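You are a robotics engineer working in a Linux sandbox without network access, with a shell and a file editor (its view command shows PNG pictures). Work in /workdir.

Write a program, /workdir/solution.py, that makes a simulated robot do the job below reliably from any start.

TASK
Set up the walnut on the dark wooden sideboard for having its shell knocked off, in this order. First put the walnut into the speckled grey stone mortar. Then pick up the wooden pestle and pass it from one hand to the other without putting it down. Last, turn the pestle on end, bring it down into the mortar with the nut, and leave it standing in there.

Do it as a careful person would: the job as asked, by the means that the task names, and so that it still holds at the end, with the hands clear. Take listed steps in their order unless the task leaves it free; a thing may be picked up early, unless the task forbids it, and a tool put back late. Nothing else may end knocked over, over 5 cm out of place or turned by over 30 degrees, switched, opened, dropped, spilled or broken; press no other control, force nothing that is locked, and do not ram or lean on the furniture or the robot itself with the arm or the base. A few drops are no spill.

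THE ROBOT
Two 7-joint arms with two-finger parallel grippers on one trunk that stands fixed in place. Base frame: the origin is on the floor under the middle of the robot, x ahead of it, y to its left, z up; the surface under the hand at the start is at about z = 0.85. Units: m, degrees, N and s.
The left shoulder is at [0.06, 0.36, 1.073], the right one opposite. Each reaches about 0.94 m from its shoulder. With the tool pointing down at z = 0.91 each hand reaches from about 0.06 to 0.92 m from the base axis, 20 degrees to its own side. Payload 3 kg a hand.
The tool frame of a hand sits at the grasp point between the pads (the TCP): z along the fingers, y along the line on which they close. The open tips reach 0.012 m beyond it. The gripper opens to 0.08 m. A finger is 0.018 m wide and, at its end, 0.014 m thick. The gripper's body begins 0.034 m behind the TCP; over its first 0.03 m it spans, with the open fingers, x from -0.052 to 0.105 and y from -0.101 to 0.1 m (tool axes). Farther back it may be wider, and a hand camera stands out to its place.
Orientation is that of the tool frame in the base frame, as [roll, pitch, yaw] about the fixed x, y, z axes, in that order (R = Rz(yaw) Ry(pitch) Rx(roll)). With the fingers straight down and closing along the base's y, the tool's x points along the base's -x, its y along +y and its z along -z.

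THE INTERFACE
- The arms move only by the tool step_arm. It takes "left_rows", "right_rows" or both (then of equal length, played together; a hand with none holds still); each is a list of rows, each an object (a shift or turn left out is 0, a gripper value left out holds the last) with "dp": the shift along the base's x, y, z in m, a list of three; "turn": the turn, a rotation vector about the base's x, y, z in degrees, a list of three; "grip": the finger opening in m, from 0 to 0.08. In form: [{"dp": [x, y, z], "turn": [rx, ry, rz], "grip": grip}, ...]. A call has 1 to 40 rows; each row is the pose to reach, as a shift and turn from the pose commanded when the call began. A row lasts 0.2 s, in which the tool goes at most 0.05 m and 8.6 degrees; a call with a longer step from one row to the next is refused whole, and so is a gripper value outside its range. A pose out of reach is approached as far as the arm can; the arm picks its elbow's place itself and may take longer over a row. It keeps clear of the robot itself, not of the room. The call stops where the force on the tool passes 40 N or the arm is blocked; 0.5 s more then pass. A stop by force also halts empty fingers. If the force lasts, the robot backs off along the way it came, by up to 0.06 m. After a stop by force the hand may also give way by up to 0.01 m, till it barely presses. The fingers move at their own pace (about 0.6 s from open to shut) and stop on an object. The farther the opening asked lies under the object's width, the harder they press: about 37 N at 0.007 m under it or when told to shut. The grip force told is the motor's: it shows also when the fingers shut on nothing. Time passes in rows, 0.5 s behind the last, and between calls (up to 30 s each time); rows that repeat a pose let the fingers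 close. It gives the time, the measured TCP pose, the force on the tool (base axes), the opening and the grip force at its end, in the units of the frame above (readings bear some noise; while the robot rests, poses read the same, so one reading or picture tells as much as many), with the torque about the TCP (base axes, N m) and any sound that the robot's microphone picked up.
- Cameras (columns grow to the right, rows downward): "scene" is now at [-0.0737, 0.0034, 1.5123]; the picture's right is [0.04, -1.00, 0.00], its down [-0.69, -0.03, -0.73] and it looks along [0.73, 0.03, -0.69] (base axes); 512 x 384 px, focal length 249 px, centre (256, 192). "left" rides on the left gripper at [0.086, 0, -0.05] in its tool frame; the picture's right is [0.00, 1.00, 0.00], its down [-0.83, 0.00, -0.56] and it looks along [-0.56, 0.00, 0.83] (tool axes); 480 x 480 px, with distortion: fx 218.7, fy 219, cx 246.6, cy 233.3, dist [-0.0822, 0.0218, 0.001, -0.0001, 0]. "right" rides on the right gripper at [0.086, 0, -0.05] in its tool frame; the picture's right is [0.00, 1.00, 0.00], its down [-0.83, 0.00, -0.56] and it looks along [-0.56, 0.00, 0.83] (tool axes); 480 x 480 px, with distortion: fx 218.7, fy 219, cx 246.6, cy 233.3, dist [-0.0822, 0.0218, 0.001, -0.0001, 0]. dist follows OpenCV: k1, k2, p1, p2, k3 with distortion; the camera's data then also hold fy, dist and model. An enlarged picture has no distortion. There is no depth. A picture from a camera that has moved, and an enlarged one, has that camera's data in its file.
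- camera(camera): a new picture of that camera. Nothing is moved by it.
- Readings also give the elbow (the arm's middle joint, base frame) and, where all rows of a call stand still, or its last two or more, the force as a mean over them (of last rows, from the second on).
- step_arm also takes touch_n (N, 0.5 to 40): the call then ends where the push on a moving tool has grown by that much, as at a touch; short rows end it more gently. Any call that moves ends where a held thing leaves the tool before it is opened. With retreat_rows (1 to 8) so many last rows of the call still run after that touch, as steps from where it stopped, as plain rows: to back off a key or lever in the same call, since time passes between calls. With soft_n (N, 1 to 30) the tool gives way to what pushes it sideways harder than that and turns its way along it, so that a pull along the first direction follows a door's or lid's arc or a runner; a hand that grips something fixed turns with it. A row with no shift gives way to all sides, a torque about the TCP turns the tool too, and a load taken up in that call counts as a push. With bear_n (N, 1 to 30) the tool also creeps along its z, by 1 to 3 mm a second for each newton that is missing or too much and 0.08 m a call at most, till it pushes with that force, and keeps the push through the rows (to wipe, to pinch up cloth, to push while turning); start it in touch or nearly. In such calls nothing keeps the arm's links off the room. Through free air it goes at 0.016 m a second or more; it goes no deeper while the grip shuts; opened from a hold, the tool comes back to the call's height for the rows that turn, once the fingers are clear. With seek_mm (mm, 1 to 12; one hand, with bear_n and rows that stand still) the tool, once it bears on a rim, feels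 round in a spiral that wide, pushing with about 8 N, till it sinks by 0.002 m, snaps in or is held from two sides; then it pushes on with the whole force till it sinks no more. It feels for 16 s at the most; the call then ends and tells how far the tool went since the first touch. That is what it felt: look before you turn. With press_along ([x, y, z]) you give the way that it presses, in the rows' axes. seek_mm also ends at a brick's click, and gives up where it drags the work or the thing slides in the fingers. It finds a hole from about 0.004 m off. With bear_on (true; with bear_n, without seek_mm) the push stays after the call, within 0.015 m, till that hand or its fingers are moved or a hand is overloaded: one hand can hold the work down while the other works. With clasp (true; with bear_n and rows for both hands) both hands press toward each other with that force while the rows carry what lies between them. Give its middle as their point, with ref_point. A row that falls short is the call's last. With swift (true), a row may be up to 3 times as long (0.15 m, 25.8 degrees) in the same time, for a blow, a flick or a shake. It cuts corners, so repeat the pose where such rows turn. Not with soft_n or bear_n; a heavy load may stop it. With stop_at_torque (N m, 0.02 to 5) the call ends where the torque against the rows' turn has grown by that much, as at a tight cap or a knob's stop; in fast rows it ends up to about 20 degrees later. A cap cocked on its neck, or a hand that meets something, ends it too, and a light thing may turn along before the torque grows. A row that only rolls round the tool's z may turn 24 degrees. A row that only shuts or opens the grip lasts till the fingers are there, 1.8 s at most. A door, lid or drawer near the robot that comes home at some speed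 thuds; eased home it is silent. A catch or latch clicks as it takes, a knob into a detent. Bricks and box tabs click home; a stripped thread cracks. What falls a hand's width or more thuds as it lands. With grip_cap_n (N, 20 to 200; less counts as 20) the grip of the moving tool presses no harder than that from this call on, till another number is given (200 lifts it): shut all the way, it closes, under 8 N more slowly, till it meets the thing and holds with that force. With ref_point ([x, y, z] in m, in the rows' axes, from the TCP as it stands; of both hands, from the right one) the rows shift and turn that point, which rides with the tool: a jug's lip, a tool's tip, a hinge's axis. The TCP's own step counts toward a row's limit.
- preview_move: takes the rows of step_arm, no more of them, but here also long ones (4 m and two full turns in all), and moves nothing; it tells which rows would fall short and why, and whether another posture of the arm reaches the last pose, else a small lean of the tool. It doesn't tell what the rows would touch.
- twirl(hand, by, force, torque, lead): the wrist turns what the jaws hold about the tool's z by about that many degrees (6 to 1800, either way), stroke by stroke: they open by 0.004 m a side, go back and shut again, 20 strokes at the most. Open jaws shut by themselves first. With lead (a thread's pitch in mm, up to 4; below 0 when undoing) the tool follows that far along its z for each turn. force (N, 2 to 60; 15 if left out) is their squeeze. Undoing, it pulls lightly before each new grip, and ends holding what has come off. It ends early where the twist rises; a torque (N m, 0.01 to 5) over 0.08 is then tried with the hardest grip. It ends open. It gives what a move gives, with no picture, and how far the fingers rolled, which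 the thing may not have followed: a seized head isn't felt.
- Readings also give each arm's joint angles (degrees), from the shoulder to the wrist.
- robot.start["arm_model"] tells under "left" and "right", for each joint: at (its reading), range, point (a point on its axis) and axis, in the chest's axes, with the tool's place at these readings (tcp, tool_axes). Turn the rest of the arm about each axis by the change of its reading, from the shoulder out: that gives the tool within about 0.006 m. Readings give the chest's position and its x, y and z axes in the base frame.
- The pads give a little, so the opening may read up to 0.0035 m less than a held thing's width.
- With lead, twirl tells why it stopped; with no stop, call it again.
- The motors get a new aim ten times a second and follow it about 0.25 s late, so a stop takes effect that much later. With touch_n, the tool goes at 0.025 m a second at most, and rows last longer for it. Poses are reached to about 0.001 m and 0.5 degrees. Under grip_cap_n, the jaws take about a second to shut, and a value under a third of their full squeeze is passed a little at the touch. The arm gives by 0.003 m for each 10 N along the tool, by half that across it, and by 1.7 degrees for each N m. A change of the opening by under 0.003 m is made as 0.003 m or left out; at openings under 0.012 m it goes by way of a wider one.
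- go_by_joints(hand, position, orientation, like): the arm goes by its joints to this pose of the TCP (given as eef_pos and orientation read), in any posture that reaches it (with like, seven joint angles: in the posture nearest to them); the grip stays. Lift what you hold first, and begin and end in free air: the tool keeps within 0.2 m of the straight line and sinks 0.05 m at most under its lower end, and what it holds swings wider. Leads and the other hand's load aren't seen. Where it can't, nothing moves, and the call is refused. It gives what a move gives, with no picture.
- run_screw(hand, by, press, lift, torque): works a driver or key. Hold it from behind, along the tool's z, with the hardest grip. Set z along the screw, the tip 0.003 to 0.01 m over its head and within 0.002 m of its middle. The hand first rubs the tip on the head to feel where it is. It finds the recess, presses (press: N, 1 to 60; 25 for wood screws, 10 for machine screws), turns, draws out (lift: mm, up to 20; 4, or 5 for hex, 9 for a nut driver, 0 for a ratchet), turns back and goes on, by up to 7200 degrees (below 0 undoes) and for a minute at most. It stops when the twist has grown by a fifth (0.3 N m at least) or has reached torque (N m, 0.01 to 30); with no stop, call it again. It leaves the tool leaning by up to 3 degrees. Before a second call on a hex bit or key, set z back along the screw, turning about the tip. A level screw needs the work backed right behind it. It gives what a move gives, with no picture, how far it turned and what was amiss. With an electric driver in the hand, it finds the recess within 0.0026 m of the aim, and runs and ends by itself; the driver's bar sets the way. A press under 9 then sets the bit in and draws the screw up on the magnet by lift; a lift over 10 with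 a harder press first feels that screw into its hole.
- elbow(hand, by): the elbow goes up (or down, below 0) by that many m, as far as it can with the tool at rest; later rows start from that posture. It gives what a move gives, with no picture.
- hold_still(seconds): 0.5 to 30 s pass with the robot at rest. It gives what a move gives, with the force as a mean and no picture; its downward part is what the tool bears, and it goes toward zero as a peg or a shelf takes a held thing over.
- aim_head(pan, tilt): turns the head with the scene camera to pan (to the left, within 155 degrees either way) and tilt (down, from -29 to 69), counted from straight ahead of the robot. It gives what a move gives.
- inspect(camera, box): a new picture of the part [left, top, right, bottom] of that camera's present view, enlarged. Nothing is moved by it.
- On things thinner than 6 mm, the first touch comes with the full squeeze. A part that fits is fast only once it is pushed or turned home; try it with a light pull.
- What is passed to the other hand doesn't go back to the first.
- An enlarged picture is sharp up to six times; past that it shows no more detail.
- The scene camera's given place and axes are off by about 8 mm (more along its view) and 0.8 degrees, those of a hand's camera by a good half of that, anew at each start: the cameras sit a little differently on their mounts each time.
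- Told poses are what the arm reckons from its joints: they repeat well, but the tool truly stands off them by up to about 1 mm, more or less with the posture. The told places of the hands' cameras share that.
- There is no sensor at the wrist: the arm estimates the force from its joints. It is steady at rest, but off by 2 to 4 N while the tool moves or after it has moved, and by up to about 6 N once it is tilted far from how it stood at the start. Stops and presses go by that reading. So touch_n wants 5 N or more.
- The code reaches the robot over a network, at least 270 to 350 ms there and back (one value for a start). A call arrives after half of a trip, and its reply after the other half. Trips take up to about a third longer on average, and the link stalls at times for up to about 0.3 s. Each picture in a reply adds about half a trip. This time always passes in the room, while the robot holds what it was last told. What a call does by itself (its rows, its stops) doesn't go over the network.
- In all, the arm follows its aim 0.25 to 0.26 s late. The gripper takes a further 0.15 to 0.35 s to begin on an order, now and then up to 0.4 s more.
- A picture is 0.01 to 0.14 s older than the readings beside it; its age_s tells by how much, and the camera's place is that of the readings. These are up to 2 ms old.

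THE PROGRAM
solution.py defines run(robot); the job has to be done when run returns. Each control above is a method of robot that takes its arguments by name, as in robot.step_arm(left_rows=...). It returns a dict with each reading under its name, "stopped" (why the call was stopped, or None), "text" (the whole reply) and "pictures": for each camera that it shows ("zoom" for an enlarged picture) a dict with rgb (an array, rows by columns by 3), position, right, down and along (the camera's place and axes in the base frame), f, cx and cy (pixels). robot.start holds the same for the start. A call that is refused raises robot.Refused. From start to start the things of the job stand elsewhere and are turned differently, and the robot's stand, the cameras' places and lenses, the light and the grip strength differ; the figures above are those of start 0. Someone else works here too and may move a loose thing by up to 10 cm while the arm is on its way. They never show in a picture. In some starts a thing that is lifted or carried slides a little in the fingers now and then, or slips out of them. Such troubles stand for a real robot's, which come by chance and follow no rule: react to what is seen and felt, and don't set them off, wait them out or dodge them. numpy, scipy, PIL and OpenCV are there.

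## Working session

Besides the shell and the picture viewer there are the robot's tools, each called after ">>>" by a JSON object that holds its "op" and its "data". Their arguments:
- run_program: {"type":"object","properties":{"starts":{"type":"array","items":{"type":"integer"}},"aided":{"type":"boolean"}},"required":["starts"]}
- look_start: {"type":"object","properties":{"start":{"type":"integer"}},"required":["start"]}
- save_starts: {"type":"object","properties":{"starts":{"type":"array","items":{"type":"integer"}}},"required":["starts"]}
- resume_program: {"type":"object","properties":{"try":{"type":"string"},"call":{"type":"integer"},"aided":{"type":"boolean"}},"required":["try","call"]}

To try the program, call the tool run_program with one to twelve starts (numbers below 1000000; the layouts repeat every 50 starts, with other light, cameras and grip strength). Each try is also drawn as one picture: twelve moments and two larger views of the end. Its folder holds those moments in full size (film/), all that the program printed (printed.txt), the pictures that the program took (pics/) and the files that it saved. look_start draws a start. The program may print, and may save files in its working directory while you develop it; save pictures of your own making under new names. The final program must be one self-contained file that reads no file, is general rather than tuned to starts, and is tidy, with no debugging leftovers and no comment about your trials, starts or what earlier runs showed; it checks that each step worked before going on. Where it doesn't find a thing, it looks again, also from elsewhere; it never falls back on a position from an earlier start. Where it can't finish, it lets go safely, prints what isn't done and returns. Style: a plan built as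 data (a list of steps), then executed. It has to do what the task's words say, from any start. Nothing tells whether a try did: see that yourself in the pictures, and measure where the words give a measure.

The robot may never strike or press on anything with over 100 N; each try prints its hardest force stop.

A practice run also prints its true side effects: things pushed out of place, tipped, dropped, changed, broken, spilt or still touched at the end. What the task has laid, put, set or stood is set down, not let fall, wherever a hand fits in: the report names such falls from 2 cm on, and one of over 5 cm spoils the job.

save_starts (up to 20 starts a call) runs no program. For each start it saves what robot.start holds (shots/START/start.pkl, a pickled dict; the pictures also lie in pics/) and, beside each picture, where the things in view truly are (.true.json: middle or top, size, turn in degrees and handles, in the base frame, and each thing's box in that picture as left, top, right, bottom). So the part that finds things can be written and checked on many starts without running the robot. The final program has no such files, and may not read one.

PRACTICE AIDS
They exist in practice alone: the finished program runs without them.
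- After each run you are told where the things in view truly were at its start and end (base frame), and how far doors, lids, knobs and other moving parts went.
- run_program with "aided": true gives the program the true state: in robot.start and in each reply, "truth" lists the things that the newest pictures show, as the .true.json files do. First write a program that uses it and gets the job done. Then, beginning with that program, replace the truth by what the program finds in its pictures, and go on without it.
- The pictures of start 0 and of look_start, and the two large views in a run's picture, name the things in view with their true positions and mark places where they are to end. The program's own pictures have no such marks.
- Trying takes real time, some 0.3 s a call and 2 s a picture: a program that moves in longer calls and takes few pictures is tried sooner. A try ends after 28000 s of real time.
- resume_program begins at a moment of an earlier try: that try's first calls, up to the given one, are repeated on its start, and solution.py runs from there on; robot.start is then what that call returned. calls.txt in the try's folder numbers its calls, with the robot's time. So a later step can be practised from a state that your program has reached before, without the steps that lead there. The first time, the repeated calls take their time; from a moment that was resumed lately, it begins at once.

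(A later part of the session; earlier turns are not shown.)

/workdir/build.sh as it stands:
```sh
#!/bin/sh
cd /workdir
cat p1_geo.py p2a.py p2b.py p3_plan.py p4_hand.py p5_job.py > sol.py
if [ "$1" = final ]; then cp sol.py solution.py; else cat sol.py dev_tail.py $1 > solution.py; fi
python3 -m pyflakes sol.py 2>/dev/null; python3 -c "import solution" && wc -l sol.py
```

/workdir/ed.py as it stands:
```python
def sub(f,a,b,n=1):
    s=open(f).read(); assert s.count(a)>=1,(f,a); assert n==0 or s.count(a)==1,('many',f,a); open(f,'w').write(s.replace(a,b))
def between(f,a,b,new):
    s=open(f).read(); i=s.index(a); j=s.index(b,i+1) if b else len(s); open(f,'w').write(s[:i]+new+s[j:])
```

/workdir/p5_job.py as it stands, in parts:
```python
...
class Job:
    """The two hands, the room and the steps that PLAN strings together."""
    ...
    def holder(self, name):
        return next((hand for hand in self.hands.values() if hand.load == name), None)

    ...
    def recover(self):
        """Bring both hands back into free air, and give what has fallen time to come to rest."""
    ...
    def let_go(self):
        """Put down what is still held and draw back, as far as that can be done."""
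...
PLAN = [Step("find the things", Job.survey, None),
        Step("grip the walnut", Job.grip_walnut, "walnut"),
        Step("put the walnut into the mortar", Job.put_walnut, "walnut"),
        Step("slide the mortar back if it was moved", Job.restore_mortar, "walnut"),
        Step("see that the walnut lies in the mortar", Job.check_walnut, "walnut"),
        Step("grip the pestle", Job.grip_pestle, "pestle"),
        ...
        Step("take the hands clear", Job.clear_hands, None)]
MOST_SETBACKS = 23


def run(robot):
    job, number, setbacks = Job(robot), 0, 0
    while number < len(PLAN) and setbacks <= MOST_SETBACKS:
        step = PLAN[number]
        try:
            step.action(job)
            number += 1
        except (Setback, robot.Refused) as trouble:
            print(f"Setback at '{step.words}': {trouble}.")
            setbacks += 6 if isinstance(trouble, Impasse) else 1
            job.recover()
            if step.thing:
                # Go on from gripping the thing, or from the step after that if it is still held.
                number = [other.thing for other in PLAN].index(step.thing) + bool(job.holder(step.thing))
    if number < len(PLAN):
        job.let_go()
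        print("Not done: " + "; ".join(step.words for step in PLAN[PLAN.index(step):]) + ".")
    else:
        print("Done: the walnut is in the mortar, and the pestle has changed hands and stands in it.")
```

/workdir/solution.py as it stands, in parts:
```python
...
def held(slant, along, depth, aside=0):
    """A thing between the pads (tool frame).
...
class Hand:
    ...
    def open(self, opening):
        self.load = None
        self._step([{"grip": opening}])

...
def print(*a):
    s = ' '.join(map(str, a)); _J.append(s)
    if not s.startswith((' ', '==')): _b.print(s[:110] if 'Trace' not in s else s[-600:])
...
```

View /workdir/v/a.jpg

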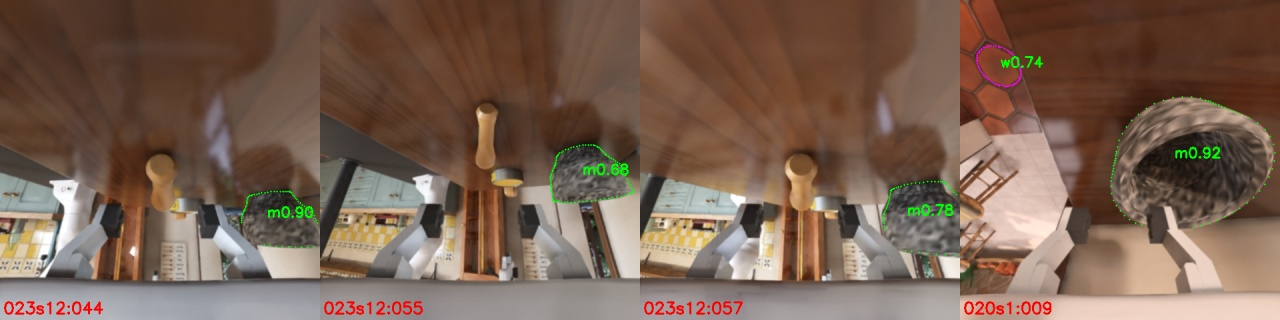

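```bash
cd /workdir && python3 - <<'E'
from ed import *
f='p5_job.py'
between(f,'MOST_SETBACKS = 23',None,'''MOST_SETBACKS = 23


def run(robot):
    """Work through the plan. After a setback, go on from gripping the thing, or from there on if it is held."""
    job, number, setbacks = Job(robot), 0, 0
    while number < len(PLAN):
        step = PLAN[number]
        try:
            step.action(job)
            number += 1
        except (Setback, robot.Refused, ValueError, LookupError) as trouble:
            print(f"Setback at '{step.words}': {trouble}.")
            setbacks += 6 if isinstance(trouble, Impasse) else 1
            job.recover()
            if setbacks > MOST_SETBACKS:
                job.let_go()
                print("Not done: " + "; ".join(left.words for left in PLAN[number:]) + ".")
                return
            if step.thing:
                number = [other.thing for other in PLAN].index(step.thing) + bool(job.holder(step.thing))
    print("Done: the walnut is in the mortar, and the pestle has changed hands and stands in it.")
''')
sub(f,'''or from there on if it is held.''','''or from the next step if it is held.''')
E
./build.sh final; awk 'length>120{print FILENAME": "FNR": "length}' solution.py; python3 -m pyflakes solution.py; python3 -m pycodestyle --max-line-length=120 solution.py 2>&1 | head; python3 fake.py 3 5; cp solution.py sol_026.py
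```

```text
1611 sol.py
python3.13: No module named pycodestyle
3 100s cpu11 Lw sl-170 lee27 | rel0 lee54 | Lp sl78 lee32 | Rp sl-35 lee56 | W0.36/0.4 | rel35 lee33 | elb 
4 105s cpu6 Rw sl-150 lee44 | rel0 lee51 | Rp sl90 lee37 | Lp sl-35 lee39 | W0.36/0.4 | rel35 lee39 | elb 
python3.13: No module named pyflakes
```

>>> {"op": "run_program", "data": {"starts": [52,65,68,71,73,76]}}

```text
start 52: the program ran to its end; ended at 150 s after 56 calls; force stops 0; side effects: none; picture: runs/026_start52/film.png
truly, at the start (base frame, m): walnut middle [0.725, -0.198, 0.865], turned 113.0 degrees; mortar middle [0.802, 0.133, 0.895], turned 59.0 degrees; boxwood pestle middle [0.588, -0.046, 0.866], turned 35.0 degrees; tone arm middle [0.627, 0.344, 0.969], turned to 0.0 degrees (shut 0.0, open 48.0); record platter middle [0.637, 0.547, 0.945], turned to -0.0 degrees (shut 0.0, open 360.0); record player knob middle [0.443, 0.367, 0.896], turned to 0.0 degrees (shut 0.0, open 90.0); record player middle [0.634, 0.502, 0.904], turned -94.0 degrees; beeswax tin middle [0.617, -0.169, 0.865], turned -94.0 degrees; record player plug middle [0.904, 0.22, 0.97], turned -94.0 degrees; felt polishing block middle [0.598, -0.287, 0.872], turned -94.0 degrees; coffee bowl middle [0.764, -0.25, 1.585], turned -94.0 degrees; record player cord middle [0.87, 0.291, 0.87]; coffee bowl middle [0.778, -0.081, 1.585], turned -94.0 degrees; coffee bowl middle [0.804, 0.258, 1.585], turned -94.0 degrees; coffee bowl middle [0.818, 0.428, 1.585], turned -94.0 degrees
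truly, at the end (base frame, m): walnut middle [0.82, 0.137, 0.89], turned 156.0 degrees; mortar middle [0.802, 0.133, 0.895], turned 59.0 degrees; boxwood pestle middle [0.785, 0.13, 0.948], turned -90.0 degrees; mortar top [0.802, 0.133, 0.874], turned 59.0 degrees; record player knob middle [0.443, 0.367, 0.896], turned to 0.0 degrees (shut 0.0, open 90.0); record platter middle [0.637, 0.547, 0.945], turned to -0.0 degrees (shut 0.0, open 360.0); tone arm middle [0.627, 0.344, 0.969], turned to 0.0 degrees (shut 0.0, open 48.0); record player middle [0.634, 0.502, 0.904], turned -94.0 degrees; felt polishing block middle [0.598, -0.287, 0.872], turned -94.0 degrees
truly, parts that move: tone arm turns from 0 (shut) to 48 (open) degrees: 0 at the start, 0 to 0 on the way, 0 at the end; record platter turns from 0 (shut) to 360 (open) degrees: -0 at the start, -0 to -0 on the way, -0 at the end; record player knob turns from 0 (shut) to 90 (open) degrees: 0 at the start, 0 to 0 on the way, 0 at the end; right sideboard drawer slides from 0 (shut) to 316 (open) mm: 0 at the start, 0 to 0 on the way, 0 at the end; middle sideboard drawer slides from 0 (shut) to 316 (open) mm: 0 at the start, 0 to 0 on the way, 0 at the end
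Done: the walnut is in the mortar, and the pestle has changed hands and stands in it.

start 65: the program ran to its end; ended at 129 s after 53 calls; force stops 0; side effects: none; picture: runs/026_start65/film.png
truly, at the start (base frame, m): walnut middle [0.837, -0.197, 0.865], turned 180.0 degrees; mortar middle [0.723, -0.032, 0.895], turned -60.0 degrees; boxwood pestle middle [0.558, 0.133, 0.866], turned 44.0 degrees; mortar top [0.723, -0.032, 0.874], turned -60.0 degrees; tone arm middle [0.591, 0.418, 0.969], turned to 0.0 degrees (shut 0.0, open 48.0); felt polishing block middle [0.557, -0.216, 0.872], turned -88.0 degrees; beeswax tin middle [0.562, -0.095, 0.865], turned -88.0 degrees; record player plug middle [0.881, 0.329, 0.97], turned -88.0 degrees; record player knob middle [0.406, 0.418, 0.896], turned to 0.0 degrees (shut 0.0, open 90.0); coffee bowl middle [0.785, 0.184, 1.585], turned -88.0 degrees; coffee bowl middle [0.8, -0.155, 1.585], turned -88.0 degrees
truly, at the end (base frame, m): walnut middle [0.704, -0.038, 0.89], turned 100.0 degrees; mortar middle [0.723, -0.032, 0.895], turned -60.0 degrees; boxwood pestle middle [0.74, -0.027, 0.948], turned 161.0 degrees; mortar top [0.723, -0.032, 0.874], turned -60.0 degrees; tone arm middle [0.591, 0.418, 0.969], turned to 0.0 degrees (shut 0.0, open 48.0); record player knob middle [0.406, 0.418, 0.896], turned to 0.0 degrees (shut 0.0, open 90.0); record platter middle [0.577, 0.621, 0.945], turned to -0.0 degrees (shut 0.0, open 360.0); record player middle [0.579, 0.576, 0.904], turned -88.0 degrees; felt polishing block middle [0.557, -0.216, 0.872], turned -88.0 degrees
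truly, parts that move: tone arm turns from 0 (shut) to 48 (open) degrees: 0 at the start, 0 to 0 on the way, 0 at the end; record player knob turns from 0 (shut) to 90 (open) degrees: 0 at the start, 0 to 0 on the way, 0 at the end; record platter turns from 0 (shut) to 360 (open) degrees: -0 at the start, -0 to -0 on the way, -0 at the end; right sideboard drawer slides from 0 (shut) to 316 (open) mm: 0 at the start, 0 to 0 on the way, 0 at the end; middle sideboard drawer slides from 0 (shut) to 316 (open) mm: 0 at the start, 0 to 0 on the way, 0 at the end
Done: the walnut is in the mortar, and the pestle has changed hands and stands in it.

start 68: the program ran to its end; ended at 152 s after 64 calls; force stops 0; side effects: none; picture: runs/026_start68/film.png
truly, at the start (base frame, m): walnut middle [0.567, 0.074, 0.865], turned 161.0 degrees; mortar middle [0.712, 0.145, 0.895], turned -122.0 degrees; boxwood pestle middle [0.512, 0.218, 0.866], turned -134.0 degrees; tone arm middle [0.501, 0.457, 0.969], turned to 0.0 degrees (shut 0.0, open 48.0); record player plug middle [0.795, 0.383, 0.97], turned -85.0 degrees; beeswax tin middle [0.516, -0.056, 0.865], turned -85.0 degrees; record platter middle [0.476, 0.659, 0.945], turned to -0.0 degrees (shut 0.0, open 360.0); record player knob middle [0.316, 0.447, 0.896], turned to 0.0 degrees (shut 0.0, open 90.0); record player middle [0.48, 0.614, 0.904], turned -85.0 degrees; felt polishing block middle [0.517, -0.176, 0.872], turned -85.0 degrees; record player cord middle [0.75, 0.447, 0.87]
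truly, at the end (base frame, m): walnut middle [0.73, 0.143, 0.889], turned 147.0 degrees; mortar middle [0.712, 0.145, 0.895], turned -122.0 degrees; boxwood pestle middle [0.694, 0.148, 0.948], turned 70.0 degrees; mortar top [0.712, 0.145, 0.874], turned -122.0 degrees; tone arm middle [0.501, 0.457, 0.969], turned to 0.0 degrees (shut 0.0, open 48.0); record platter middle [0.476, 0.659, 0.945], turned to -0.0 degrees (shut 0.0, open 360.0); record player middle [0.48, 0.614, 0.904], turned -85.0 degrees; record player knob middle [0.316, 0.447, 0.896], turned to 0.0 degrees (shut 0.0, open 90.0); record player plug middle [0.795, 0.383, 0.97], turned -85.0 degrees; record player cord middle [0.75, 0.447, 0.87]
truly, parts that move: tone arm turns from 0 (shut) to 48 (open) degrees: 0 at the start, 0 to 0 on the way, 0 at the end; record platter turns from 0 (shut) to 360 (open) degrees: -0 at the start, -0 to -0 on the way, -0 at the end; record player knob turns from 0 (shut) to 90 (open) degrees: 0 at the start, 0 to 0 on the way, 0 at the end; right sideboard drawer slides from 0 (shut) to 316 (open) mm: 0 at the start, 0 to 0 on the way, 0 at the end; middle sideboard drawer slides from 0 (shut) to 316 (open) mm: 0 at the start, 0 to 0 on the way, 0 at the end
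Setback at 'lift the pestle and pass it to the other hand': the pestle has left the right hand.
Done: the walnut is in the mortar, and the pestle has changed hands and stands in it.

start 71: the program ran to its end; ended at 128 s after 53 calls; force stops 0; side effects: none; picture: runs/026_start71/film.png
truly, at the start (base frame, m): walnut middle [0.519, -0.269, 0.865], turned -166.0 degrees; mortar middle [0.729, -0.07, 0.895], turned 128.0 degrees; boxwood pestle middle [0.444, 0.009, 0.866], turned -11.0 degrees; tone arm middle [0.523, 0.412, 0.969], turned to 0.0 degrees (shut 0.0, open 48.0); record player plug middle [0.81, 0.312, 0.97], turned -90.0 degrees; felt polishing block middle [0.445, -0.221, 0.872], turned -90.0 degrees
truly, at the end (base frame, m): walnut middle [0.744, -0.069, 0.889], turned -157.0 degrees; mortar middle [0.73, -0.07, 0.895], turned 129.0 degrees; boxwood pestle middle [0.71, -0.072, 0.948], turned -99.0 degrees; tone arm middle [0.523, 0.412, 0.969], turned to 0.0 degrees (shut 0.0, open 48.0); record platter middle [0.516, 0.614, 0.945], turned to -0.0 degrees (shut 0.0, open 360.0); record player middle [0.517, 0.569, 0.904], turned -90.0 degrees; record player knob middle [0.338, 0.418, 0.896], turned to 0.0 degrees (shut 0.0, open 90.0); felt polishing block middle [0.445, -0.221, 0.872], turned -90.0 degrees; left sideboard drawer middle [0.507, 0.62, 0.722], slid to -0.0 (shut 0.0, open 0.316)
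truly, parts that move: tone arm turns from 0 (shut) to 48 (open) degrees: 0 at the start, 0 to 0 on the way, 0 at the end; record player knob turns from 0 (shut) to 90 (open) degrees: 0 at the start, 0 to 0 on the way, 0 at the end; record platter turns from 0 (shut) to 360 (open) degrees: -0 at the start, -0 to -0 on the way, -0 at the end; left sideboard drawer slides from 0 (shut) to 316 (open) mm: -0 at the start, -0 to -0 on the way, -0 at the end; right sideboard drawer slides from 0 (shut) to 316 (open) mm: 0 at the start, 0 to 0 on the way, 0 at the end; middle sideboard drawer slides from 0 (shut) to 316 (open) mm: 0 at the start, 0 to 0 on the way, 0 at the end
Done: the walnut is in the mortar, and the pestle has changed hands and stands in it.

start 73: the program ran to its end; ended at 158 s after 63 calls; force stops 0; side effects: none; picture: runs/026_start73/film.png
truly, at the start (base frame, m): walnut middle [0.591, -0.253, 0.865], turned 43.0 degrees; mortar middle [0.788, 0.027, 0.895], turned 65.0 degrees; boxwood pestle middle [0.59, 0.228, 0.866], turned 171.0 degrees; tone arm middle [0.542, 0.445, 0.969], turned to 0.0 degrees (shut 0.0, open 48.0); record player plug middle [0.836, 0.368, 0.97], turned -85.0 degrees; felt polishing block middle [0.6, -0.184, 0.872], turned -85.0 degrees; coffee bowl middle [0.775, -0.119, 1.585], turned -85.0 degrees; beeswax tin middle [0.6, -0.064, 0.865], turned -85.0 degrees; coffee bowl middle [0.746, 0.219, 1.585], turned -85.0 degrees; record player knob middle [0.357, 0.437, 0.896], turned to 0.0 degrees (shut 0.0, open 90.0)
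truly, at the end (base frame, m): walnut middle [0.808, 0.027, 0.889], turned 127.0 degrees; mortar middle [0.788, 0.027, 0.895], turned 65.0 degrees; boxwood pestle middle [0.769, 0.028, 0.948], turned -82.0 degrees; mortar top [0.788, 0.027, 0.874], turned 65.0 degrees; tone arm middle [0.542, 0.445, 0.969], turned to 0.0 degrees (shut 0.0, open 48.0); record platter middle [0.52, 0.647, 0.945], turned to -0.0 degrees (shut 0.0, open 360.0); record player knob middle [0.357, 0.437, 0.896], turned to 0.0 degrees (shut 0.0, open 90.0); record player middle [0.523, 0.602, 0.904], turned -85.0 degrees
truly, parts that move: tone arm turns from 0 (shut) to 48 (open) degrees: 0 at the start, 0 to 0 on the way, 0 at the end; record player knob turns from 0 (shut) to 90 (open) degrees: 0 at the start, 0 to 0 on the way, 0 at the end; record platter turns from 0 (shut) to 360 (open) degrees: -0 at the start, -0 to -0 on the way, -0 at the end; right sideboard drawer slides from 0 (shut) to 316 (open) mm: 0 at the start, 0 to 0 on the way, 0 at the end; middle sideboard drawer slides from 0 (shut) to 316 (open) mm: 0 at the start, 0 to 0 on the way, 0 at the end; left sideboard drawer slides from 0 (shut) to 316 (open) mm: -0 at the start, -0 to -0 on the way, -0 at the end
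Setback at 'lift the pestle and pass it to the other hand': the pestle has left the right hand.
Done: the walnut is in the mortar, and the pestle has changed hands and stands in it.

start 76: the program ran to its end; ended at 168 s after 68 calls; force stops 0; side effects: none; picture: runs/026_start76/film.png
truly, at the start (base frame, m): walnut middle [0.678, -0.294, 0.865], turned -40.0 degrees; mortar middle [0.736, -0.099, 0.895], turned -89.0 degrees; boxwood pestle middle [0.566, 0.061, 0.866], turned 166.0 degrees; tone arm middle [0.578, 0.312, 0.969], turned to 0.0 degrees (shut 0.0, open 48.0); felt polishing block middle [0.468, -0.312, 0.872], turned -96.0 degrees; record player knob middle [0.395, 0.34, 0.896], turned to 0.0 degrees (shut 0.0, open 90.0); beeswax tin middle [0.491, -0.194, 0.865], turned -96.0 degrees; record player plug middle [0.851, 0.179, 0.97], turned -96.0 degrees
truly, at the end (base frame, m): walnut middle [0.755, -0.096, 0.89], turned -62.0 degrees; mortar middle [0.737, -0.099, 0.895], turned -88.0 degrees; boxwood pestle middle [0.72, -0.103, 0.948], turned 102.0 degrees; record platter middle [0.595, 0.514, 0.945], turned to -0.0 degrees (shut 0.0, open 360.0); record player middle [0.59, 0.469, 0.904], turned -96.0 degrees; record player knob middle [0.395, 0.34, 0.896], turned to 0.0 degrees (shut 0.0, open 90.0); tone arm middle [0.578, 0.312, 0.969], turned to 0.0 degrees (shut 0.0, open 48.0); felt polishing block middle [0.468, -0.312, 0.872], turned -96.0 degrees; beeswax tin middle [0.491, -0.194, 0.865], turned -96.0 degrees
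truly, parts that move: tone arm turns from 0 (shut) to 48 (open) degrees: 0 at the start, 0 to 0 on the way, 0 at the end; record player knob turns from 0 (shut) to 90 (open) degrees: 0 at the start, 0 to 0 on the way, 0 at the end; record platter turns from 0 (shut) to 360 (open) degrees: -0 at the start, -0 to -0 on the way, -0 at the end; right sideboard drawer slides from 0 (shut) to 316 (open) mm: 0 at the start, 0 to 0 on the way, 0 at the end; middle sideboard drawer slides from 0 (shut) to 316 (open) mm: 0 at the start, 0 to 0 on the way, 0 at the end
Setback at 'grip the walnut': the walnut is 8 cm from where it was.
Setback at 'grip the walnut': the walnut has left the right hand.
Done: the walnut is in the mortar, and the pestle has changed hands and stands in it.
```

```bash
cd /workdir; python3 - <<'E'
import ast,re,collections,builtins,symtable
src=open('solution.py').read(); t=ast.parse(src)
words=collections.Counter(re.findall(r'[A-Za-z_]\w*',re.sub(r'#.*','',src)))
for n in ast.walk(t):
    if isinstance(n,(ast.FunctionDef,ast.ClassDef)) and words[n.name]<2: print('unused def',n.name)
    if isinstance(n,ast.FunctionDef):
        st={x.id for x in ast.walk(n) if isinstance(x,ast.Name) and isinstance(x.ctx,ast.Store)}|{a.arg for a in n.args.args}
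        ld={x.id for x in ast.walk(n) if isinstance(x,ast.Name) and isinstance(x.ctx,ast.Load)}
        if st-ld-{'_','self'}: print('unused local',n.name,st-ld-{'_','self'})
for n in t.body:
    if isinstance(n,(ast.Assign,ast.Import,ast.ImportFrom)):
        for x in ast.walk(n):
            k=x.id if isinstance(x,ast.Name) and isinstance(x.ctx,ast.Store) else (x.asname or x.name) if isinstance(x,ast.alias) else None
            if k and words[k]<2: print('unused global',k)
import solution
def walk(s):
    for y in s.get_symbols():
        if y.is_global() and y.is_referenced() and not hasattr(solution,y.get_name()) and not hasattr(builtins,y.get_name()): print('undefined',s.get_name(),y.get_name())
    for c in s.get_children(): walk(c)
walk(symtable.symtable(src,'s','exec'))
attrs=collections.Counter(x.attr for x in ast.walk(t) if isinstance(x,ast.Attribute) and isinstance(x.ctx,ast.Load))
print('unread attrs',{x.attr for x in ast.walk(t) if isinstance(x,ast.Attribute) and isinstance(x.ctx,ast.Store) and not attrs[x.attr]})
E
grep -n -i -E 'trial|start [0-9]|truth|debug|todo|earlier|open\(.*"r|pickle' solution.py
```

```text
unused def run
undefined top a
undefined top lean
undefined top depth
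undefined top aside
undefined top cost
undefined top slant
undefined top along
undefined top gap
undefined top side
undefined top end
unread attrs set()
```

View /workdir/runs/026_start68/film.png

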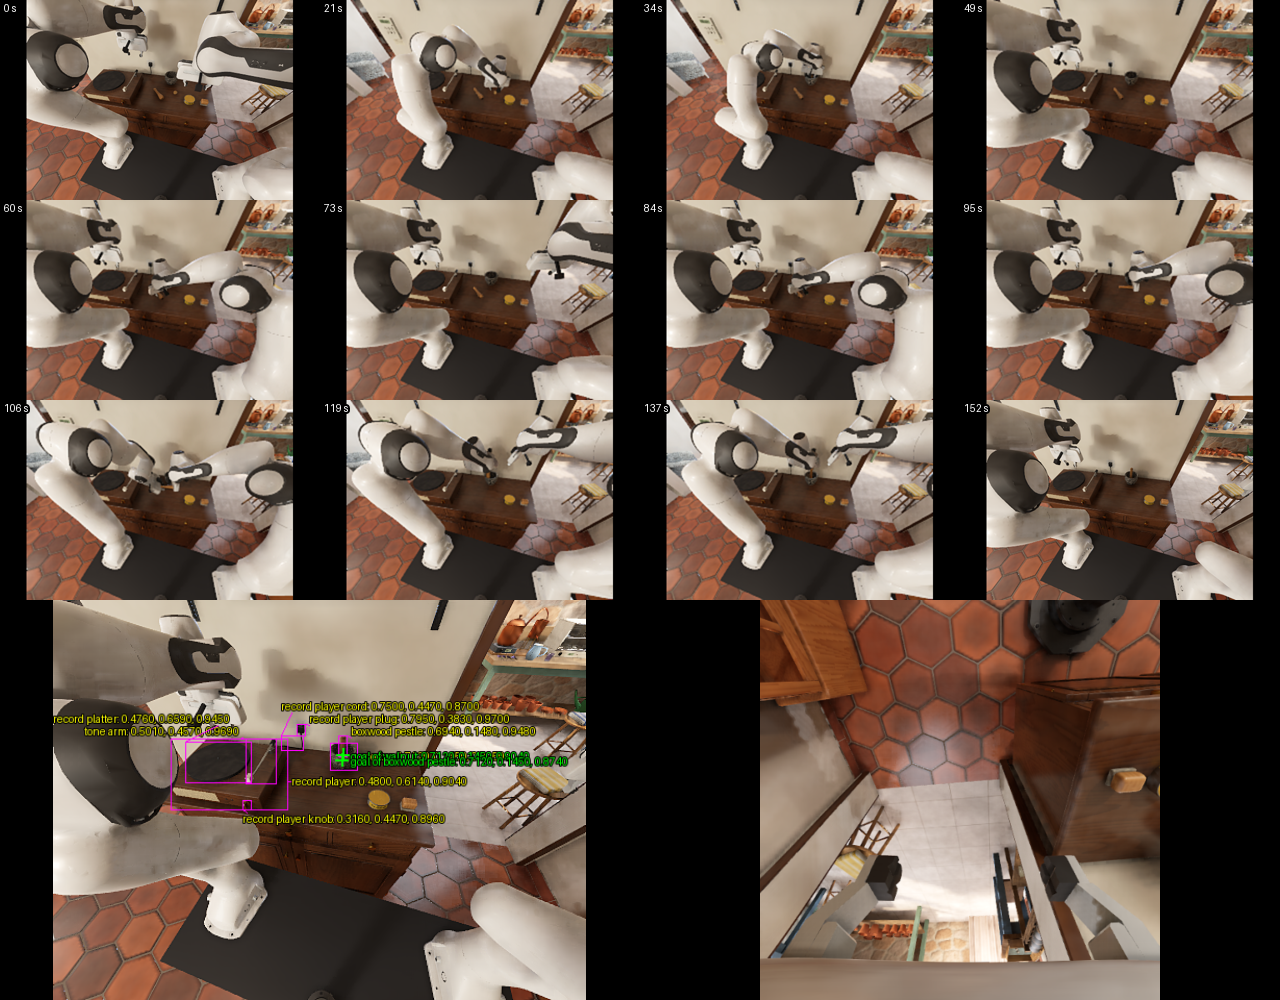

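>>> {"op": "run_program", "data": {"starts": [30,31,32,33,34,35,36,37,38,39]}}

```text
start 30: the program ran to its end; ended at 202 s after 85 calls; force stops 0; side effects: none; picture: runs/027_start30/film.png
truly, at the start (base frame, m): walnut middle [0.448, -0.272, 0.865], turned 50.0 degrees; mortar middle [0.721, -0.024, 0.895], turned -65.0 degrees; boxwood pestle middle [0.432, 0.247, 0.866], turned 158.0 degrees; mortar top [0.721, -0.024, 0.874], turned -65.0 degrees; coffee bowl middle [0.73, -0.137, 1.585], turned -87.0 degrees; coffee bowl middle [0.71, 0.203, 1.585], turned -87.0 degrees; tone arm middle [0.512, 0.434, 0.969], turned to 0.0 degrees (shut 0.0, open 48.0); coffee bowl middle [0.72, 0.033, 1.585], turned -87.0 degrees; felt polishing block middle [0.412, -0.17, 0.872], turned -87.0 degrees; beeswax tin middle [0.415, -0.05, 0.865], turned -87.0 degrees
truly, at the end (base frame, m): mortar middle [0.721, -0.024, 0.895], turned -65.0 degrees; boxwood pestle middle [0.706, -0.023, 0.948], turned 130.0 degrees; mortar top [0.721, -0.024, 0.874], turned -65.0 degrees; tone arm middle [0.512, 0.434, 0.969], turned to 0.0 degrees (shut 0.0, open 48.0); record platter middle [0.495, 0.636, 0.945], turned to -0.0 degrees (shut 0.0, open 360.0); record player middle [0.498, 0.591, 0.904], turned -87.0 degrees; record player knob middle [0.327, 0.431, 0.896], turned to 0.0 degrees (shut 0.0, open 90.0); felt polishing block middle [0.412, -0.17, 0.872], turned -87.0 degrees; left sideboard drawer middle [0.485, 0.641, 0.722], slid to -0.0 (shut 0.0, open 0.316); record player plug middle [0.803, 0.349, 0.97], turned -87.0 degrees
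truly, parts that move: tone arm turns from 0 (shut) to 48 (open) degrees: 0 at the start, 0 to 0 on the way, 0 at the end; record player knob turns from 0 (shut) to 90 (open) degrees: 0 at the start, 0 to 0 on the way, 0 at the end; record platter turns from 0 (shut) to 360 (open) degrees: -0 at the start, -0 to -0 on the way, -0 at the end; left sideboard drawer slides from 0 (shut) to 316 (open) mm: -0 at the start, -0 to -0 on the way, -0 at the end; right sideboard drawer slides from 0 (shut) to 316 (open) mm: 0 at the start, 0 to 0 on the way, 0 at the end; middle sideboard drawer slides from 0 (shut) to 316 (open) mm: 0 at the start, 0 to 0 on the way, 0 at the end
Setback at 'put the walnut into the mortar': the walnut has left the right hand.
Setback at 'lift the pestle and pass it to the other hand': the pestle has left the right hand.
Done: the walnut is in the mortar, and the pestle has changed hands and stands in it.

start 31: the program ran to its end; ended at 139 s after 59 calls; force stops 0; side effects: none; picture: runs/027_start31/film.png
truly, at the start (base frame, m): walnut middle [0.756, -0.113, 0.865], turned 9.0 degrees; mortar middle [0.559, 0.098, 0.895], turned -170.0 degrees; boxwood pestle middle [0.638, 0.252, 0.866], turned 152.0 degrees; mortar top [0.559, 0.098, 0.874], turned -170.0 degrees; tone arm middle [0.553, 0.428, 0.969], turned to 0.0 degrees (shut 0.0, open 48.0); felt polishing block middle [0.585, -0.203, 0.872], turned -86.0 degrees; beeswax tin middle [0.588, -0.083, 0.865], turned -86.0 degrees; record player knob middle [0.368, 0.424, 0.896], turned to 0.0 degrees (shut 0.0, open 90.0); record player plug middle [0.845, 0.344, 0.97], turned -86.0 degrees; record player middle [0.538, 0.585, 0.904], turned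 -86.0 degrees; middle sideboard drawer middle [0.548, 0.275, 0.722], slid to 0.0 (shut 0.0, open 0.316); record platter middle [0.535, 0.63, 0.945], turned to -0.0 degrees (shut 0.0, open 360.0); record player cord middle [0.801, 0.409, 0.87]
truly, at the end (base frame, m): walnut middle [0.581, 0.098, 0.889], turned 23.0 degrees; mortar middle [0.559, 0.098, 0.895], turned -170.0 degrees; boxwood pestle middle [0.546, 0.098, 0.948], turned 28.0 degrees; tone arm middle [0.553, 0.428, 0.969], turned to 0.0 degrees (shut 0.0, open 48.0); record platter middle [0.535, 0.63, 0.945], turned to -0.0 degrees (shut 0.0, open 360.0); record player knob middle [0.368, 0.424, 0.896], turned to 0.0 degrees (shut 0.0, open 90.0); record player middle [0.538, 0.585, 0.904], turned -86.0 degrees
truly, parts that move: tone arm turns from 0 (shut) to 48 (open) degrees: 0 at the start, 0 to 0 on the way, 0 at the end; record player knob turns from 0 (shut) to 90 (open) degrees: 0 at the start, 0 to 0 on the way, 0 at the end; middle sideboard drawer slides from 0 (shut) to 316 (open) mm: 0 at the start, 0 to 0 on the way, 0 at the end; record platter turns from 0 (shut) to 360 (open) degrees: -0 at the start, -0 to -0 on the way, -0 at the end; right sideboard drawer slides from 0 (shut) to 316 (open) mm: 0 at the start, 0 to 0 on the way, 0 at the end; left sideboard drawer slides from 0 (shut) to 316 (open) mm: -0 at the start, -0 to -0 on the way, -0 at the end
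Setback at 'grip the walnut': the walnut is 6 cm from where it was.
Done: the walnut is in the mortar, and the pestle has changed hands and stands in it.

start 32: the program ran to its end; ended at 121 s after 52 calls; force stops 0; side effects: none; picture: runs/027_start32/film.png
truly, at the start (base frame, m): walnut middle [0.653, -0.152, 0.865], turned -48.0 degrees; mortar middle [0.771, 0.02, 0.895], turned 76.0 degrees; boxwood pestle middle [0.511, 0.169, 0.866], turned 145.0 degrees; tone arm middle [0.586, 0.39, 0.969], turned to 0.0 degrees (shut 0.0, open 48.0); record player knob middle [0.403, 0.417, 0.896], turned to 0.0 degrees (shut 0.0, open 90.0); record player plug middle [0.86, 0.258, 0.97], turned -96.0 degrees; beeswax tin middle [0.493, -0.115, 0.865], turned -96.0 degrees; felt polishing block middle [0.471, -0.234, 0.872], turned -96.0 degrees; record player middle [0.597, 0.547, 0.904], turned -96.0 degrees; record platter middle [0.602, 0.592, 0.945], turned to -0.0 degrees (shut 0.0, open 360.0); record player cord middle [0.828, 0.33, 0.87]; coffee bowl middle [0.708, -0.208, 1.585], turned -96.0 degrees; coffee bowl middle [0.726, -0.039, 1.585], turned -96.0 degrees
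truly, at the end (base frame, m): walnut middle [0.788, 0.016, 0.889], turned 12.0 degrees; mortar middle [0.771, 0.02, 0.895], turned 76.0 degrees; boxwood pestle middle [0.755, 0.027, 0.948], turned -75.0 degrees; mortar top [0.771, 0.02, 0.874], turned 76.0 degrees; record player knob middle [0.403, 0.417, 0.896], turned to 0.0 degrees (shut 0.0, open 90.0); tone arm middle [0.586, 0.39, 0.969], turned to 0.0 degrees (shut 0.0, open 48.0); record platter middle [0.602, 0.592, 0.945], turned to -0.0 degrees (shut 0.0, open 360.0); record player middle [0.597, 0.547, 0.904], turned -96.0 degrees; felt polishing block middle [0.471, -0.234, 0.872], turned -96.0 degrees
truly, parts that move: tone arm turns from 0 (shut) to 48 (open) degrees: 0 at the start, 0 to 0 on the way, 0 at the end; record player knob turns from 0 (shut) to 90 (open) degrees: 0 at the start, 0 to 0 on the way, 0 at the end; record platter turns from 0 (shut) to 360 (open) degrees: -0 at the start, -0 to -0 on the way, -0 at the end; right sideboard drawer slides from 0 (shut) to 316 (open) mm: 0 at the start, 0 to 0 on the way, 0 at the end; middle sideboard drawer slides from 0 (shut) to 316 (open) mm: 0 at the start, 0 to 0 on the way, 0 at the end; left sideboard drawer slides from 0 (shut) to 316 (open) mm: -0 at the start, -0 to -0 on the way, -0 at the end
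Done: the walnut is in the mortar, and the pestle has changed hands and stands in it.

start 33: the program ran to its end; ended at 134 s after 55 calls; force stops 0; side effects: none; picture: runs/027_start33/film.png
truly, at the start (base frame, m): walnut middle [0.669, -0.122, 0.865], turned 116.0 degrees; mortar middle [0.75, 0.023, 0.895], turned -71.0 degrees; boxwood pestle middle [0.417, 0.298, 0.866], turned 48.0 degrees; felt polishing block middle [0.472, -0.119, 0.872], turned -85.0 degrees; beeswax tin middle [0.472, 0.002, 0.865], turned -85.0 degrees; tone arm middle [0.56, 0.489, 0.969], turned to 0.0 degrees (shut 0.0, open 48.0)
truly, at the end (base frame, m): walnut middle [0.766, 0.023, 0.889], turned 113.0 degrees; mortar middle [0.75, 0.023, 0.895], turned -71.0 degrees; boxwood pestle middle [0.732, 0.026, 0.948], turned 124.0 degrees; mortar top [0.75, 0.023, 0.874], turned -71.0 degrees; tone arm middle [0.56, 0.489, 0.969], turned to 0.0 degrees (shut 0.0, open 48.0); record player knob middle [0.375, 0.483, 0.896], turned to 0.0 degrees (shut 0.0, open 90.0); record platter middle [0.539, 0.691, 0.945], turned to -0.0 degrees (shut 0.0, open 360.0); record player middle [0.542, 0.646, 0.904], turned -85.0 degrees
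truly, parts that move: tone arm turns from 0 (shut) to 48 (open) degrees: 0 at the start, 0 to 0 on the way, 0 at the end; record player knob turns from 0 (shut) to 90 (open) degrees: 0 at the start, 0 to 0 on the way, 0 at the end; right sideboard drawer slides from 0 (shut) to 316 (open) mm: 0 at the start, 0 to 0 on the way, 0 at the end; middle sideboard drawer slides from 0 (shut) to 316 (open) mm: 0 at the start, 0 to 0 on the way, 0 at the end; record platter turns from 0 (shut) to 360 (open) degrees: -0 at the start, -0 to -0 on the way, -0 at the end; left sideboard drawer slides from 0 (shut) to 316 (open) mm: -0 at the start, -0 to -0 on the way, -0 at the end
Done: the walnut is in the mortar, and the pestle has changed hands and stands in it.

start 34: the program ran to its end; ended at 132 s after 53 calls; force stops 0; side effects: none; picture: runs/027_start34/film.png
truly, at the start (base frame, m): walnut middle [0.736, -0.013, 0.865], turned -62.0 degrees; mortar middle [0.786, 0.219, 0.895], turned 72.0 degrees; boxwood pestle middle [0.523, 0.113, 0.866], turned -118.0 degrees; tone arm middle [0.555, 0.437, 0.969], turned to 0.0 degrees (shut 0.0, open 48.0); record player knob middle [0.37, 0.425, 0.896], turned to 0.0 degrees (shut 0.0, open 90.0); beeswax tin middle [0.614, -0.072, 0.865], turned -84.0 degrees; felt polishing block middle [0.617, -0.192, 0.872], turned -84.0 degrees; record platter middle [0.528, 0.638, 0.945], turned to -0.0 degrees (shut 0.0, open 360.0); record player middle [0.532, 0.593, 0.904], turned -84.0 degrees; coffee bowl middle [0.8, -0.123, 1.585], turned -84.0 degrees; coffee bowl middle [0.781, 0.047, 1.585], turned -84.0 degrees
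truly, at the end (base frame, m): mortar middle [0.786, 0.219, 0.895], turned 72.0 degrees; boxwood pestle middle [0.769, 0.217, 0.948], turned -79.0 degrees; tone arm middle [0.555, 0.437, 0.969], turned to 0.0 degrees (shut 0.0, open 48.0); record platter middle [0.528, 0.638, 0.945], turned to -0.0 degrees (shut 0.0, open 360.0); record player knob middle [0.37, 0.425, 0.896], turned to 0.0 degrees (shut 0.0, open 90.0); record player middle [0.532, 0.593, 0.904], turned -84.0 degrees
truly, parts that move: tone arm turns from 0 (shut) to 48 (open) degrees: 0 at the start, 0 to 0 on the way, 0 at the end; record player knob turns from 0 (shut) to 90 (open) degrees: 0 at the start, 0 to 0 on the way, 0 at the end; record platter turns from 0 (shut) to 360 (open) degrees: -0 at the start, -0 to -0 on the way, -0 at the end; right sideboard drawer slides from 0 (shut) to 316 (open) mm: 0 at the start, 0 to 0 on the way, 0 at the end; middle sideboard drawer slides from 0 (shut) to 316 (open) mm: 0 at the start, 0 to 0 on the way, 0 at the end
Done: the walnut is in the mortar, and the pestle has changed hands and stands in it.

start 35: the program ran to its end; ended at 150 s after 62 calls; force stops 0; side effects: none; picture: runs/027_start35/film.png
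truly, at the start (base frame, m): walnut middle [0.601, -0.31, 0.865], turned 125.0 degrees; mortar middle [0.508, 0.076, 0.895], turned 153.0 degrees; boxwood pestle middle [0.709, -0.071, 0.866], turned 88.0 degrees; mortar top [0.508, 0.076, 0.874], turned 153.0 degrees; tone arm middle [0.545, 0.347, 0.969], turned to 0.0 degrees (shut 0.0, open 48.0); record player plug middle [0.823, 0.224, 0.97], turned -94.0 degrees; felt polishing block middle [0.477, -0.281, 0.872], turned -94.0 degrees; beeswax tin middle [0.496, -0.163, 0.865], turned -94.0 degrees; record player knob middle [0.362, 0.369, 0.896], turned to 0.0 degrees (shut 0.0, open 90.0); record player cord middle [0.789, 0.294, 0.87]
truly, at the end (base frame, m): walnut middle [0.53, 0.077, 0.889], turned 112.0 degrees; mortar middle [0.508, 0.076, 0.895], turned 153.0 degrees; boxwood pestle middle [0.496, 0.072, 0.948], turned -44.0 degrees; record platter middle [0.556, 0.55, 0.945], turned to -0.0 degrees (shut 0.0, open 360.0); tone arm middle [0.545, 0.347, 0.969], turned to 0.0 degrees (shut 0.0, open 48.0); record player middle [0.552, 0.505, 0.904], turned -94.0 degrees; record player knob middle [0.362, 0.369, 0.896], turned to 0.0 degrees (shut 0.0, open 90.0); felt polishing block middle [0.477, -0.281, 0.872], turned -94.0 degrees; left sideboard drawer middle [0.547, 0.556, 0.722], slid to -0.0 (shut 0.0, open 0.316)
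truly, parts that move: tone arm turns from 0 (shut) to 48 (open) degrees: 0 at the start, 0 to 0 on the way, 0 at the end; record player knob turns from 0 (shut) to 90 (open) degrees: 0 at the start, 0 to 0 on the way, 0 at the end; record platter turns from 0 (shut) to 360 (open) degrees: -0 at the start, -0 to -0 on the way, -0 at the end; left sideboard drawer slides from 0 (shut) to 316 (open) mm: -0 at the start, -0 to -0 on the way, -0 at the end; right sideboard drawer slides from 0 (shut) to 316 (open) mm: 0 at the start, 0 to 0 on the way, 0 at the end; middle sideboard drawer slides from 0 (shut) to 316 (open) mm: 0 at the start, 0 to 0 on the way, 0 at the end
Done: the walnut is in the mortar, and the pestle has changed hands and stands in it.

start 36: the program ran to its end; ended at 149 s after 63 calls; force stops 0; side effects: none; picture: runs/027_start36/film.png
truly, at the start (base frame, m): walnut middle [0.547, -0.191, 0.865], turned 166.0 degrees; mortar middle [0.721, -0.02, 0.895], turned -109.0 degrees; boxwood pestle middle [0.667, 0.234, 0.866], turned 113.0 degrees; tone arm middle [0.54, 0.492, 0.969], turned to 0.0 degrees (shut 0.0, open 48.0); felt polishing block middle [0.438, -0.203, 0.872], turned -87.0 degrees; record player plug middle [0.831, 0.403, 0.97], turned -87.0 degrees; beeswax tin middle [0.442, -0.083, 0.865], turned -87.0 degrees; record player knob middle [0.356, 0.491, 0.896], turned to 0.0 degrees (shut 0.0, open 90.0); record player cord middle [0.789, 0.469, 0.87]; record player middle [0.528, 0.649, 0.904], turned -87.0 degrees; middle sideboard drawer middle [0.533, 0.339, 0.722], slid to 0.0 (shut 0.0, open 0.316); record platter middle [0.526, 0.694, 0.945], turned to -0.0 degrees (shut 0.0, open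 360.0)
truly, at the end (base frame, m): walnut middle [0.738, -0.02, 0.889], turned -158.0 degrees; mortar middle [0.721, -0.02, 0.895], turned -109.0 degrees; boxwood pestle middle [0.704, -0.017, 0.948], turned 90.0 degrees; mortar top [0.721, -0.02, 0.874], turned -109.0 degrees; tone arm middle [0.54, 0.492, 0.969], turned to 0.0 degrees (shut 0.0, open 48.0); record player knob middle [0.356, 0.491, 0.896], turned to 0.0 degrees (shut 0.0, open 90.0); record platter middle [0.526, 0.694, 0.945], turned to -0.0 degrees (shut 0.0, open 360.0); record player middle [0.528, 0.649, 0.904], turned -87.0 degrees; felt polishing block middle [0.438, -0.203, 0.872], turned -87.0 degrees
truly, parts that move: tone arm turns from 0 (shut) to 48 (open) degrees: 0 at the start, 0 to 0 on the way, 0 at the end; record player knob turns from 0 (shut) to 90 (open) degrees: 0 at the start, 0 to 0 on the way, 0 at the end; middle sideboard drawer slides from 0 (shut) to 316 (open) mm: 0 at the start, 0 to 0 on the way, 0 at the end; record platter turns from 0 (shut) to 360 (open) degrees: -0 at the start, -0 to -0 on the way, -0 at the end; right sideboard drawer slides from 0 (shut) to 316 (open) mm: 0 at the start, 0 to 0 on the way, 0 at the end
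Setback at 'lift the pestle and pass it to the other hand': the pestle has left the left hand.
Done: the walnut is in the mortar, and the pestle has changed hands and stands in it.

start 37: the program ran to its end; ended at 303 s after 111 calls; force stops 0; side effects: none; picture: runs/027_start37/film.png
truly, at the start (base frame, m): walnut middle [0.707, -0.201, 0.865], turned 80.0 degrees; mortar middle [0.744, 0.045, 0.895], turned -69.0 degrees; boxwood pestle middle [0.501, 0.286, 0.866], turned 35.0 degrees; tone arm middle [0.482, 0.461, 0.969], turned to 0.0 degrees (shut 0.0, open 48.0); felt polishing block middle [0.546, -0.168, 0.872], turned -84.0 degrees; record player plug middle [0.777, 0.388, 0.97], turned -84.0 degrees; beeswax tin middle [0.544, -0.048, 0.865], turned -84.0 degrees; record player cord middle [0.731, 0.452, 0.87]; record player knob middle [0.298, 0.449, 0.896], turned to 0.0 degrees (shut 0.0, open 90.0)
truly, at the end (base frame, m): mortar middle [0.744, 0.045, 0.895], turned -69.0 degrees; boxwood pestle middle [0.725, 0.042, 0.948], turned 118.0 degrees; mortar top [0.744, 0.045, 0.874], turned -69.0 degrees; tone arm middle [0.482, 0.461, 0.969], turned to 0.0 degrees (shut 0.0, open 48.0); record platter middle [0.456, 0.662, 0.945], turned to -0.0 degrees (shut 0.0, open 360.0); record player middle [0.461, 0.617, 0.904], turned -84.0 degrees; record player knob middle [0.298, 0.449, 0.896], turned to 0.0 degrees (shut 0.0, open 90.0); record player plug middle [0.777, 0.388, 0.97], turned -84.0 degrees; record player cord middle [0.731, 0.452, 0.87]
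truly, parts that move: tone arm turns from 0 (shut) to 48 (open) degrees: 0 at the start, 0 to 0 on the way, 0 at the end; record player knob turns from 0 (shut) to 90 (open) degrees: 0 at the start, 0 to 0 on the way, 0 at the end; record platter turns from 0 (shut) to 360 (open) degrees: -0 at the start, -0 to -0 on the way, -0 at the end; right sideboard drawer slides from 0 (shut) to 316 (open) mm: 0 at the start, 0 to 0 on the way, 0 at the end; middle sideboard drawer slides from 0 (shut) to 316 (open) mm: 0 at the start, 0 to 0 on the way, 0 at the end; left sideboard drawer slides from 0 (shut) to 316 (open) mm: -0 at the start, -0 to -0 on the way, -0 at the end
Setback at 'grip the pestle': the pestle has left the left hand.
Setback at 'lift the pestle and pass it to the other hand': the pestle has left the right hand.
Setback at 'lift the pestle and pass it to the other hand': the pestle has left the right hand.
Done: the walnut is in the mortar, and the pestle has changed hands and stands in it.

start 38: the program ran to its end; ended at 137 s after 54 calls; force stops 0; side effects: none; picture: runs/027_start38/film.png
truly, at the start (base frame, m): walnut middle [0.629, -0.257, 0.865], turned 92.0 degrees; mortar middle [0.705, -0.059, 0.895], turned -142.0 degrees; boxwood pestle middle [0.574, 0.218, 0.866], turned -21.0 degrees; tone arm middle [0.542, 0.379, 0.969], turned to 0.0 degrees (shut 0.0, open 48.0); record player plug middle [0.828, 0.275, 0.97], turned -90.0 degrees; felt polishing block middle [0.536, -0.253, 0.872], turned -90.0 degrees; beeswax tin middle [0.547, -0.133, 0.865], turned -90.0 degrees; record player cord middle [0.789, 0.343, 0.87]; record player knob middle [0.358, 0.388, 0.896], turned to 0.0 degrees (shut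 0.0, open 90.0); record player middle [0.538, 0.537, 0.904], turned -90.0 degrees; record platter middle [0.538, 0.582, 0.945], turned to -0.0 degrees (shut 0.0, open 360.0)
truly, at the end (base frame, m): walnut middle [0.724, -0.059, 0.889], turned 137.0 degrees; mortar middle [0.706, -0.059, 0.895], turned -142.0 degrees; boxwood pestle middle [0.688, -0.058, 0.948], turned 53.0 degrees; record platter middle [0.538, 0.582, 0.945], turned to -0.0 degrees (shut 0.0, open 360.0); tone arm middle [0.542, 0.379, 0.969], turned to 0.0 degrees (shut 0.0, open 48.0); record player middle [0.538, 0.537, 0.904], turned -90.0 degrees; record player knob middle [0.358, 0.388, 0.896], turned to 0.0 degrees (shut 0.0, open 90.0); felt polishing block middle [0.536, -0.253, 0.872], turned -90.0 degrees; left sideboard drawer middle [0.529, 0.587, 0.722], slid to -0.0 (shut 0.0, open 0.316)
truly, parts that move: tone arm turns from 0 (shut) to 48 (open) degrees: 0 at the start, 0 to 0 on the way, 0 at the end; record player knob turns from 0 (shut) to 90 (open) degrees: 0 at the start, 0 to 0 on the way, 0 at the end; record platter turns from 0 (shut) to 360 (open) degrees: -0 at the start, -0 to -0 on the way, -0 at the end; left sideboard drawer slides from 0 (shut) to 316 (open) mm: -0 at the start, -0 to -0 on the way, -0 at the end; right sideboard drawer slides from 0 (shut) to 316 (open) mm: 0 at the start, 0 to 0 on the way, 0 at the end; middle sideboard drawer slides from 0 (shut) to 316 (open) mm: 0 at the start, 0 to 0 on the way, 0 at the end
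Done: the walnut is in the mortar, and the pestle has changed hands and stands in it.

start 39: the program ran to its end; ended at 140 s after 52 calls; force stops 0; side effects: none; picture: runs/027_start39/film.png
truly, at the start (base frame, m): walnut middle [0.792, -0.068, 0.865], turned -61.0 degrees; mortar middle [0.73, 0.255, 0.895], turned -136.0 degrees; boxwood pestle middle [0.405, 0.197, 0.866], turned 140.0 degrees; tone arm middle [0.523, 0.493, 0.969], turned to 0.0 degrees (shut 0.0, open 48.0); felt polishing block middle [0.44, -0.077, 0.872], turned -85.0 degrees; beeswax tin middle [0.439, 0.044, 0.865], turned -85.0 degrees; record player knob middle [0.338, 0.484, 0.896], turned to 0.0 degrees (shut 0.0, open 90.0); record player plug middle [0.817, 0.418, 0.97], turned -85.0 degrees; record player middle [0.503, 0.65, 0.904], turned -85.0 degrees
truly, at the end (base frame, m): walnut middle [0.73, 0.274, 0.889], turned -32.0 degrees; mortar middle [0.73, 0.256, 0.895], turned -136.0 degrees; boxwood pestle middle [0.721, 0.241, 0.948], turned 65.0 degrees; tone arm middle [0.523, 0.493, 0.969], turned to 0.0 degrees (shut 0.0, open 48.0); record player knob middle [0.338, 0.484, 0.896], turned to 0.0 degrees (shut 0.0, open 90.0); record platter middle [0.499, 0.695, 0.945], turned to -0.0 degrees (shut 0.0, open 360.0); record player middle [0.503, 0.65, 0.904], turned -85.0 degrees; record player plug middle [0.817, 0.418, 0.97], turned -85.0 degrees
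truly, parts that move: tone arm turns from 0 (shut) to 48 (open) degrees: 0 at the start, 0 to 0 on the way, 0 at the end; record player knob turns from 0 (shut) to 90 (open) degrees: 0 at the start, 0 to 0 on the way, 0 at the end; right sideboard drawer slides from 0 (shut) to 316 (open) mm: 0 at the start, 0 to 0 on the way, 0 at the end; middle sideboard drawer slides from 0 (shut) to 316 (open) mm: 0 at the start, 0 to 0 on the way, 0 at the end; record platter turns from 0 (shut) to 360 (open) degrees: -0 at the start, -0 to -0 on the way, -0 at the end
Done: the walnut is in the mortar, and the pestle has changed hands and stands in it.
```

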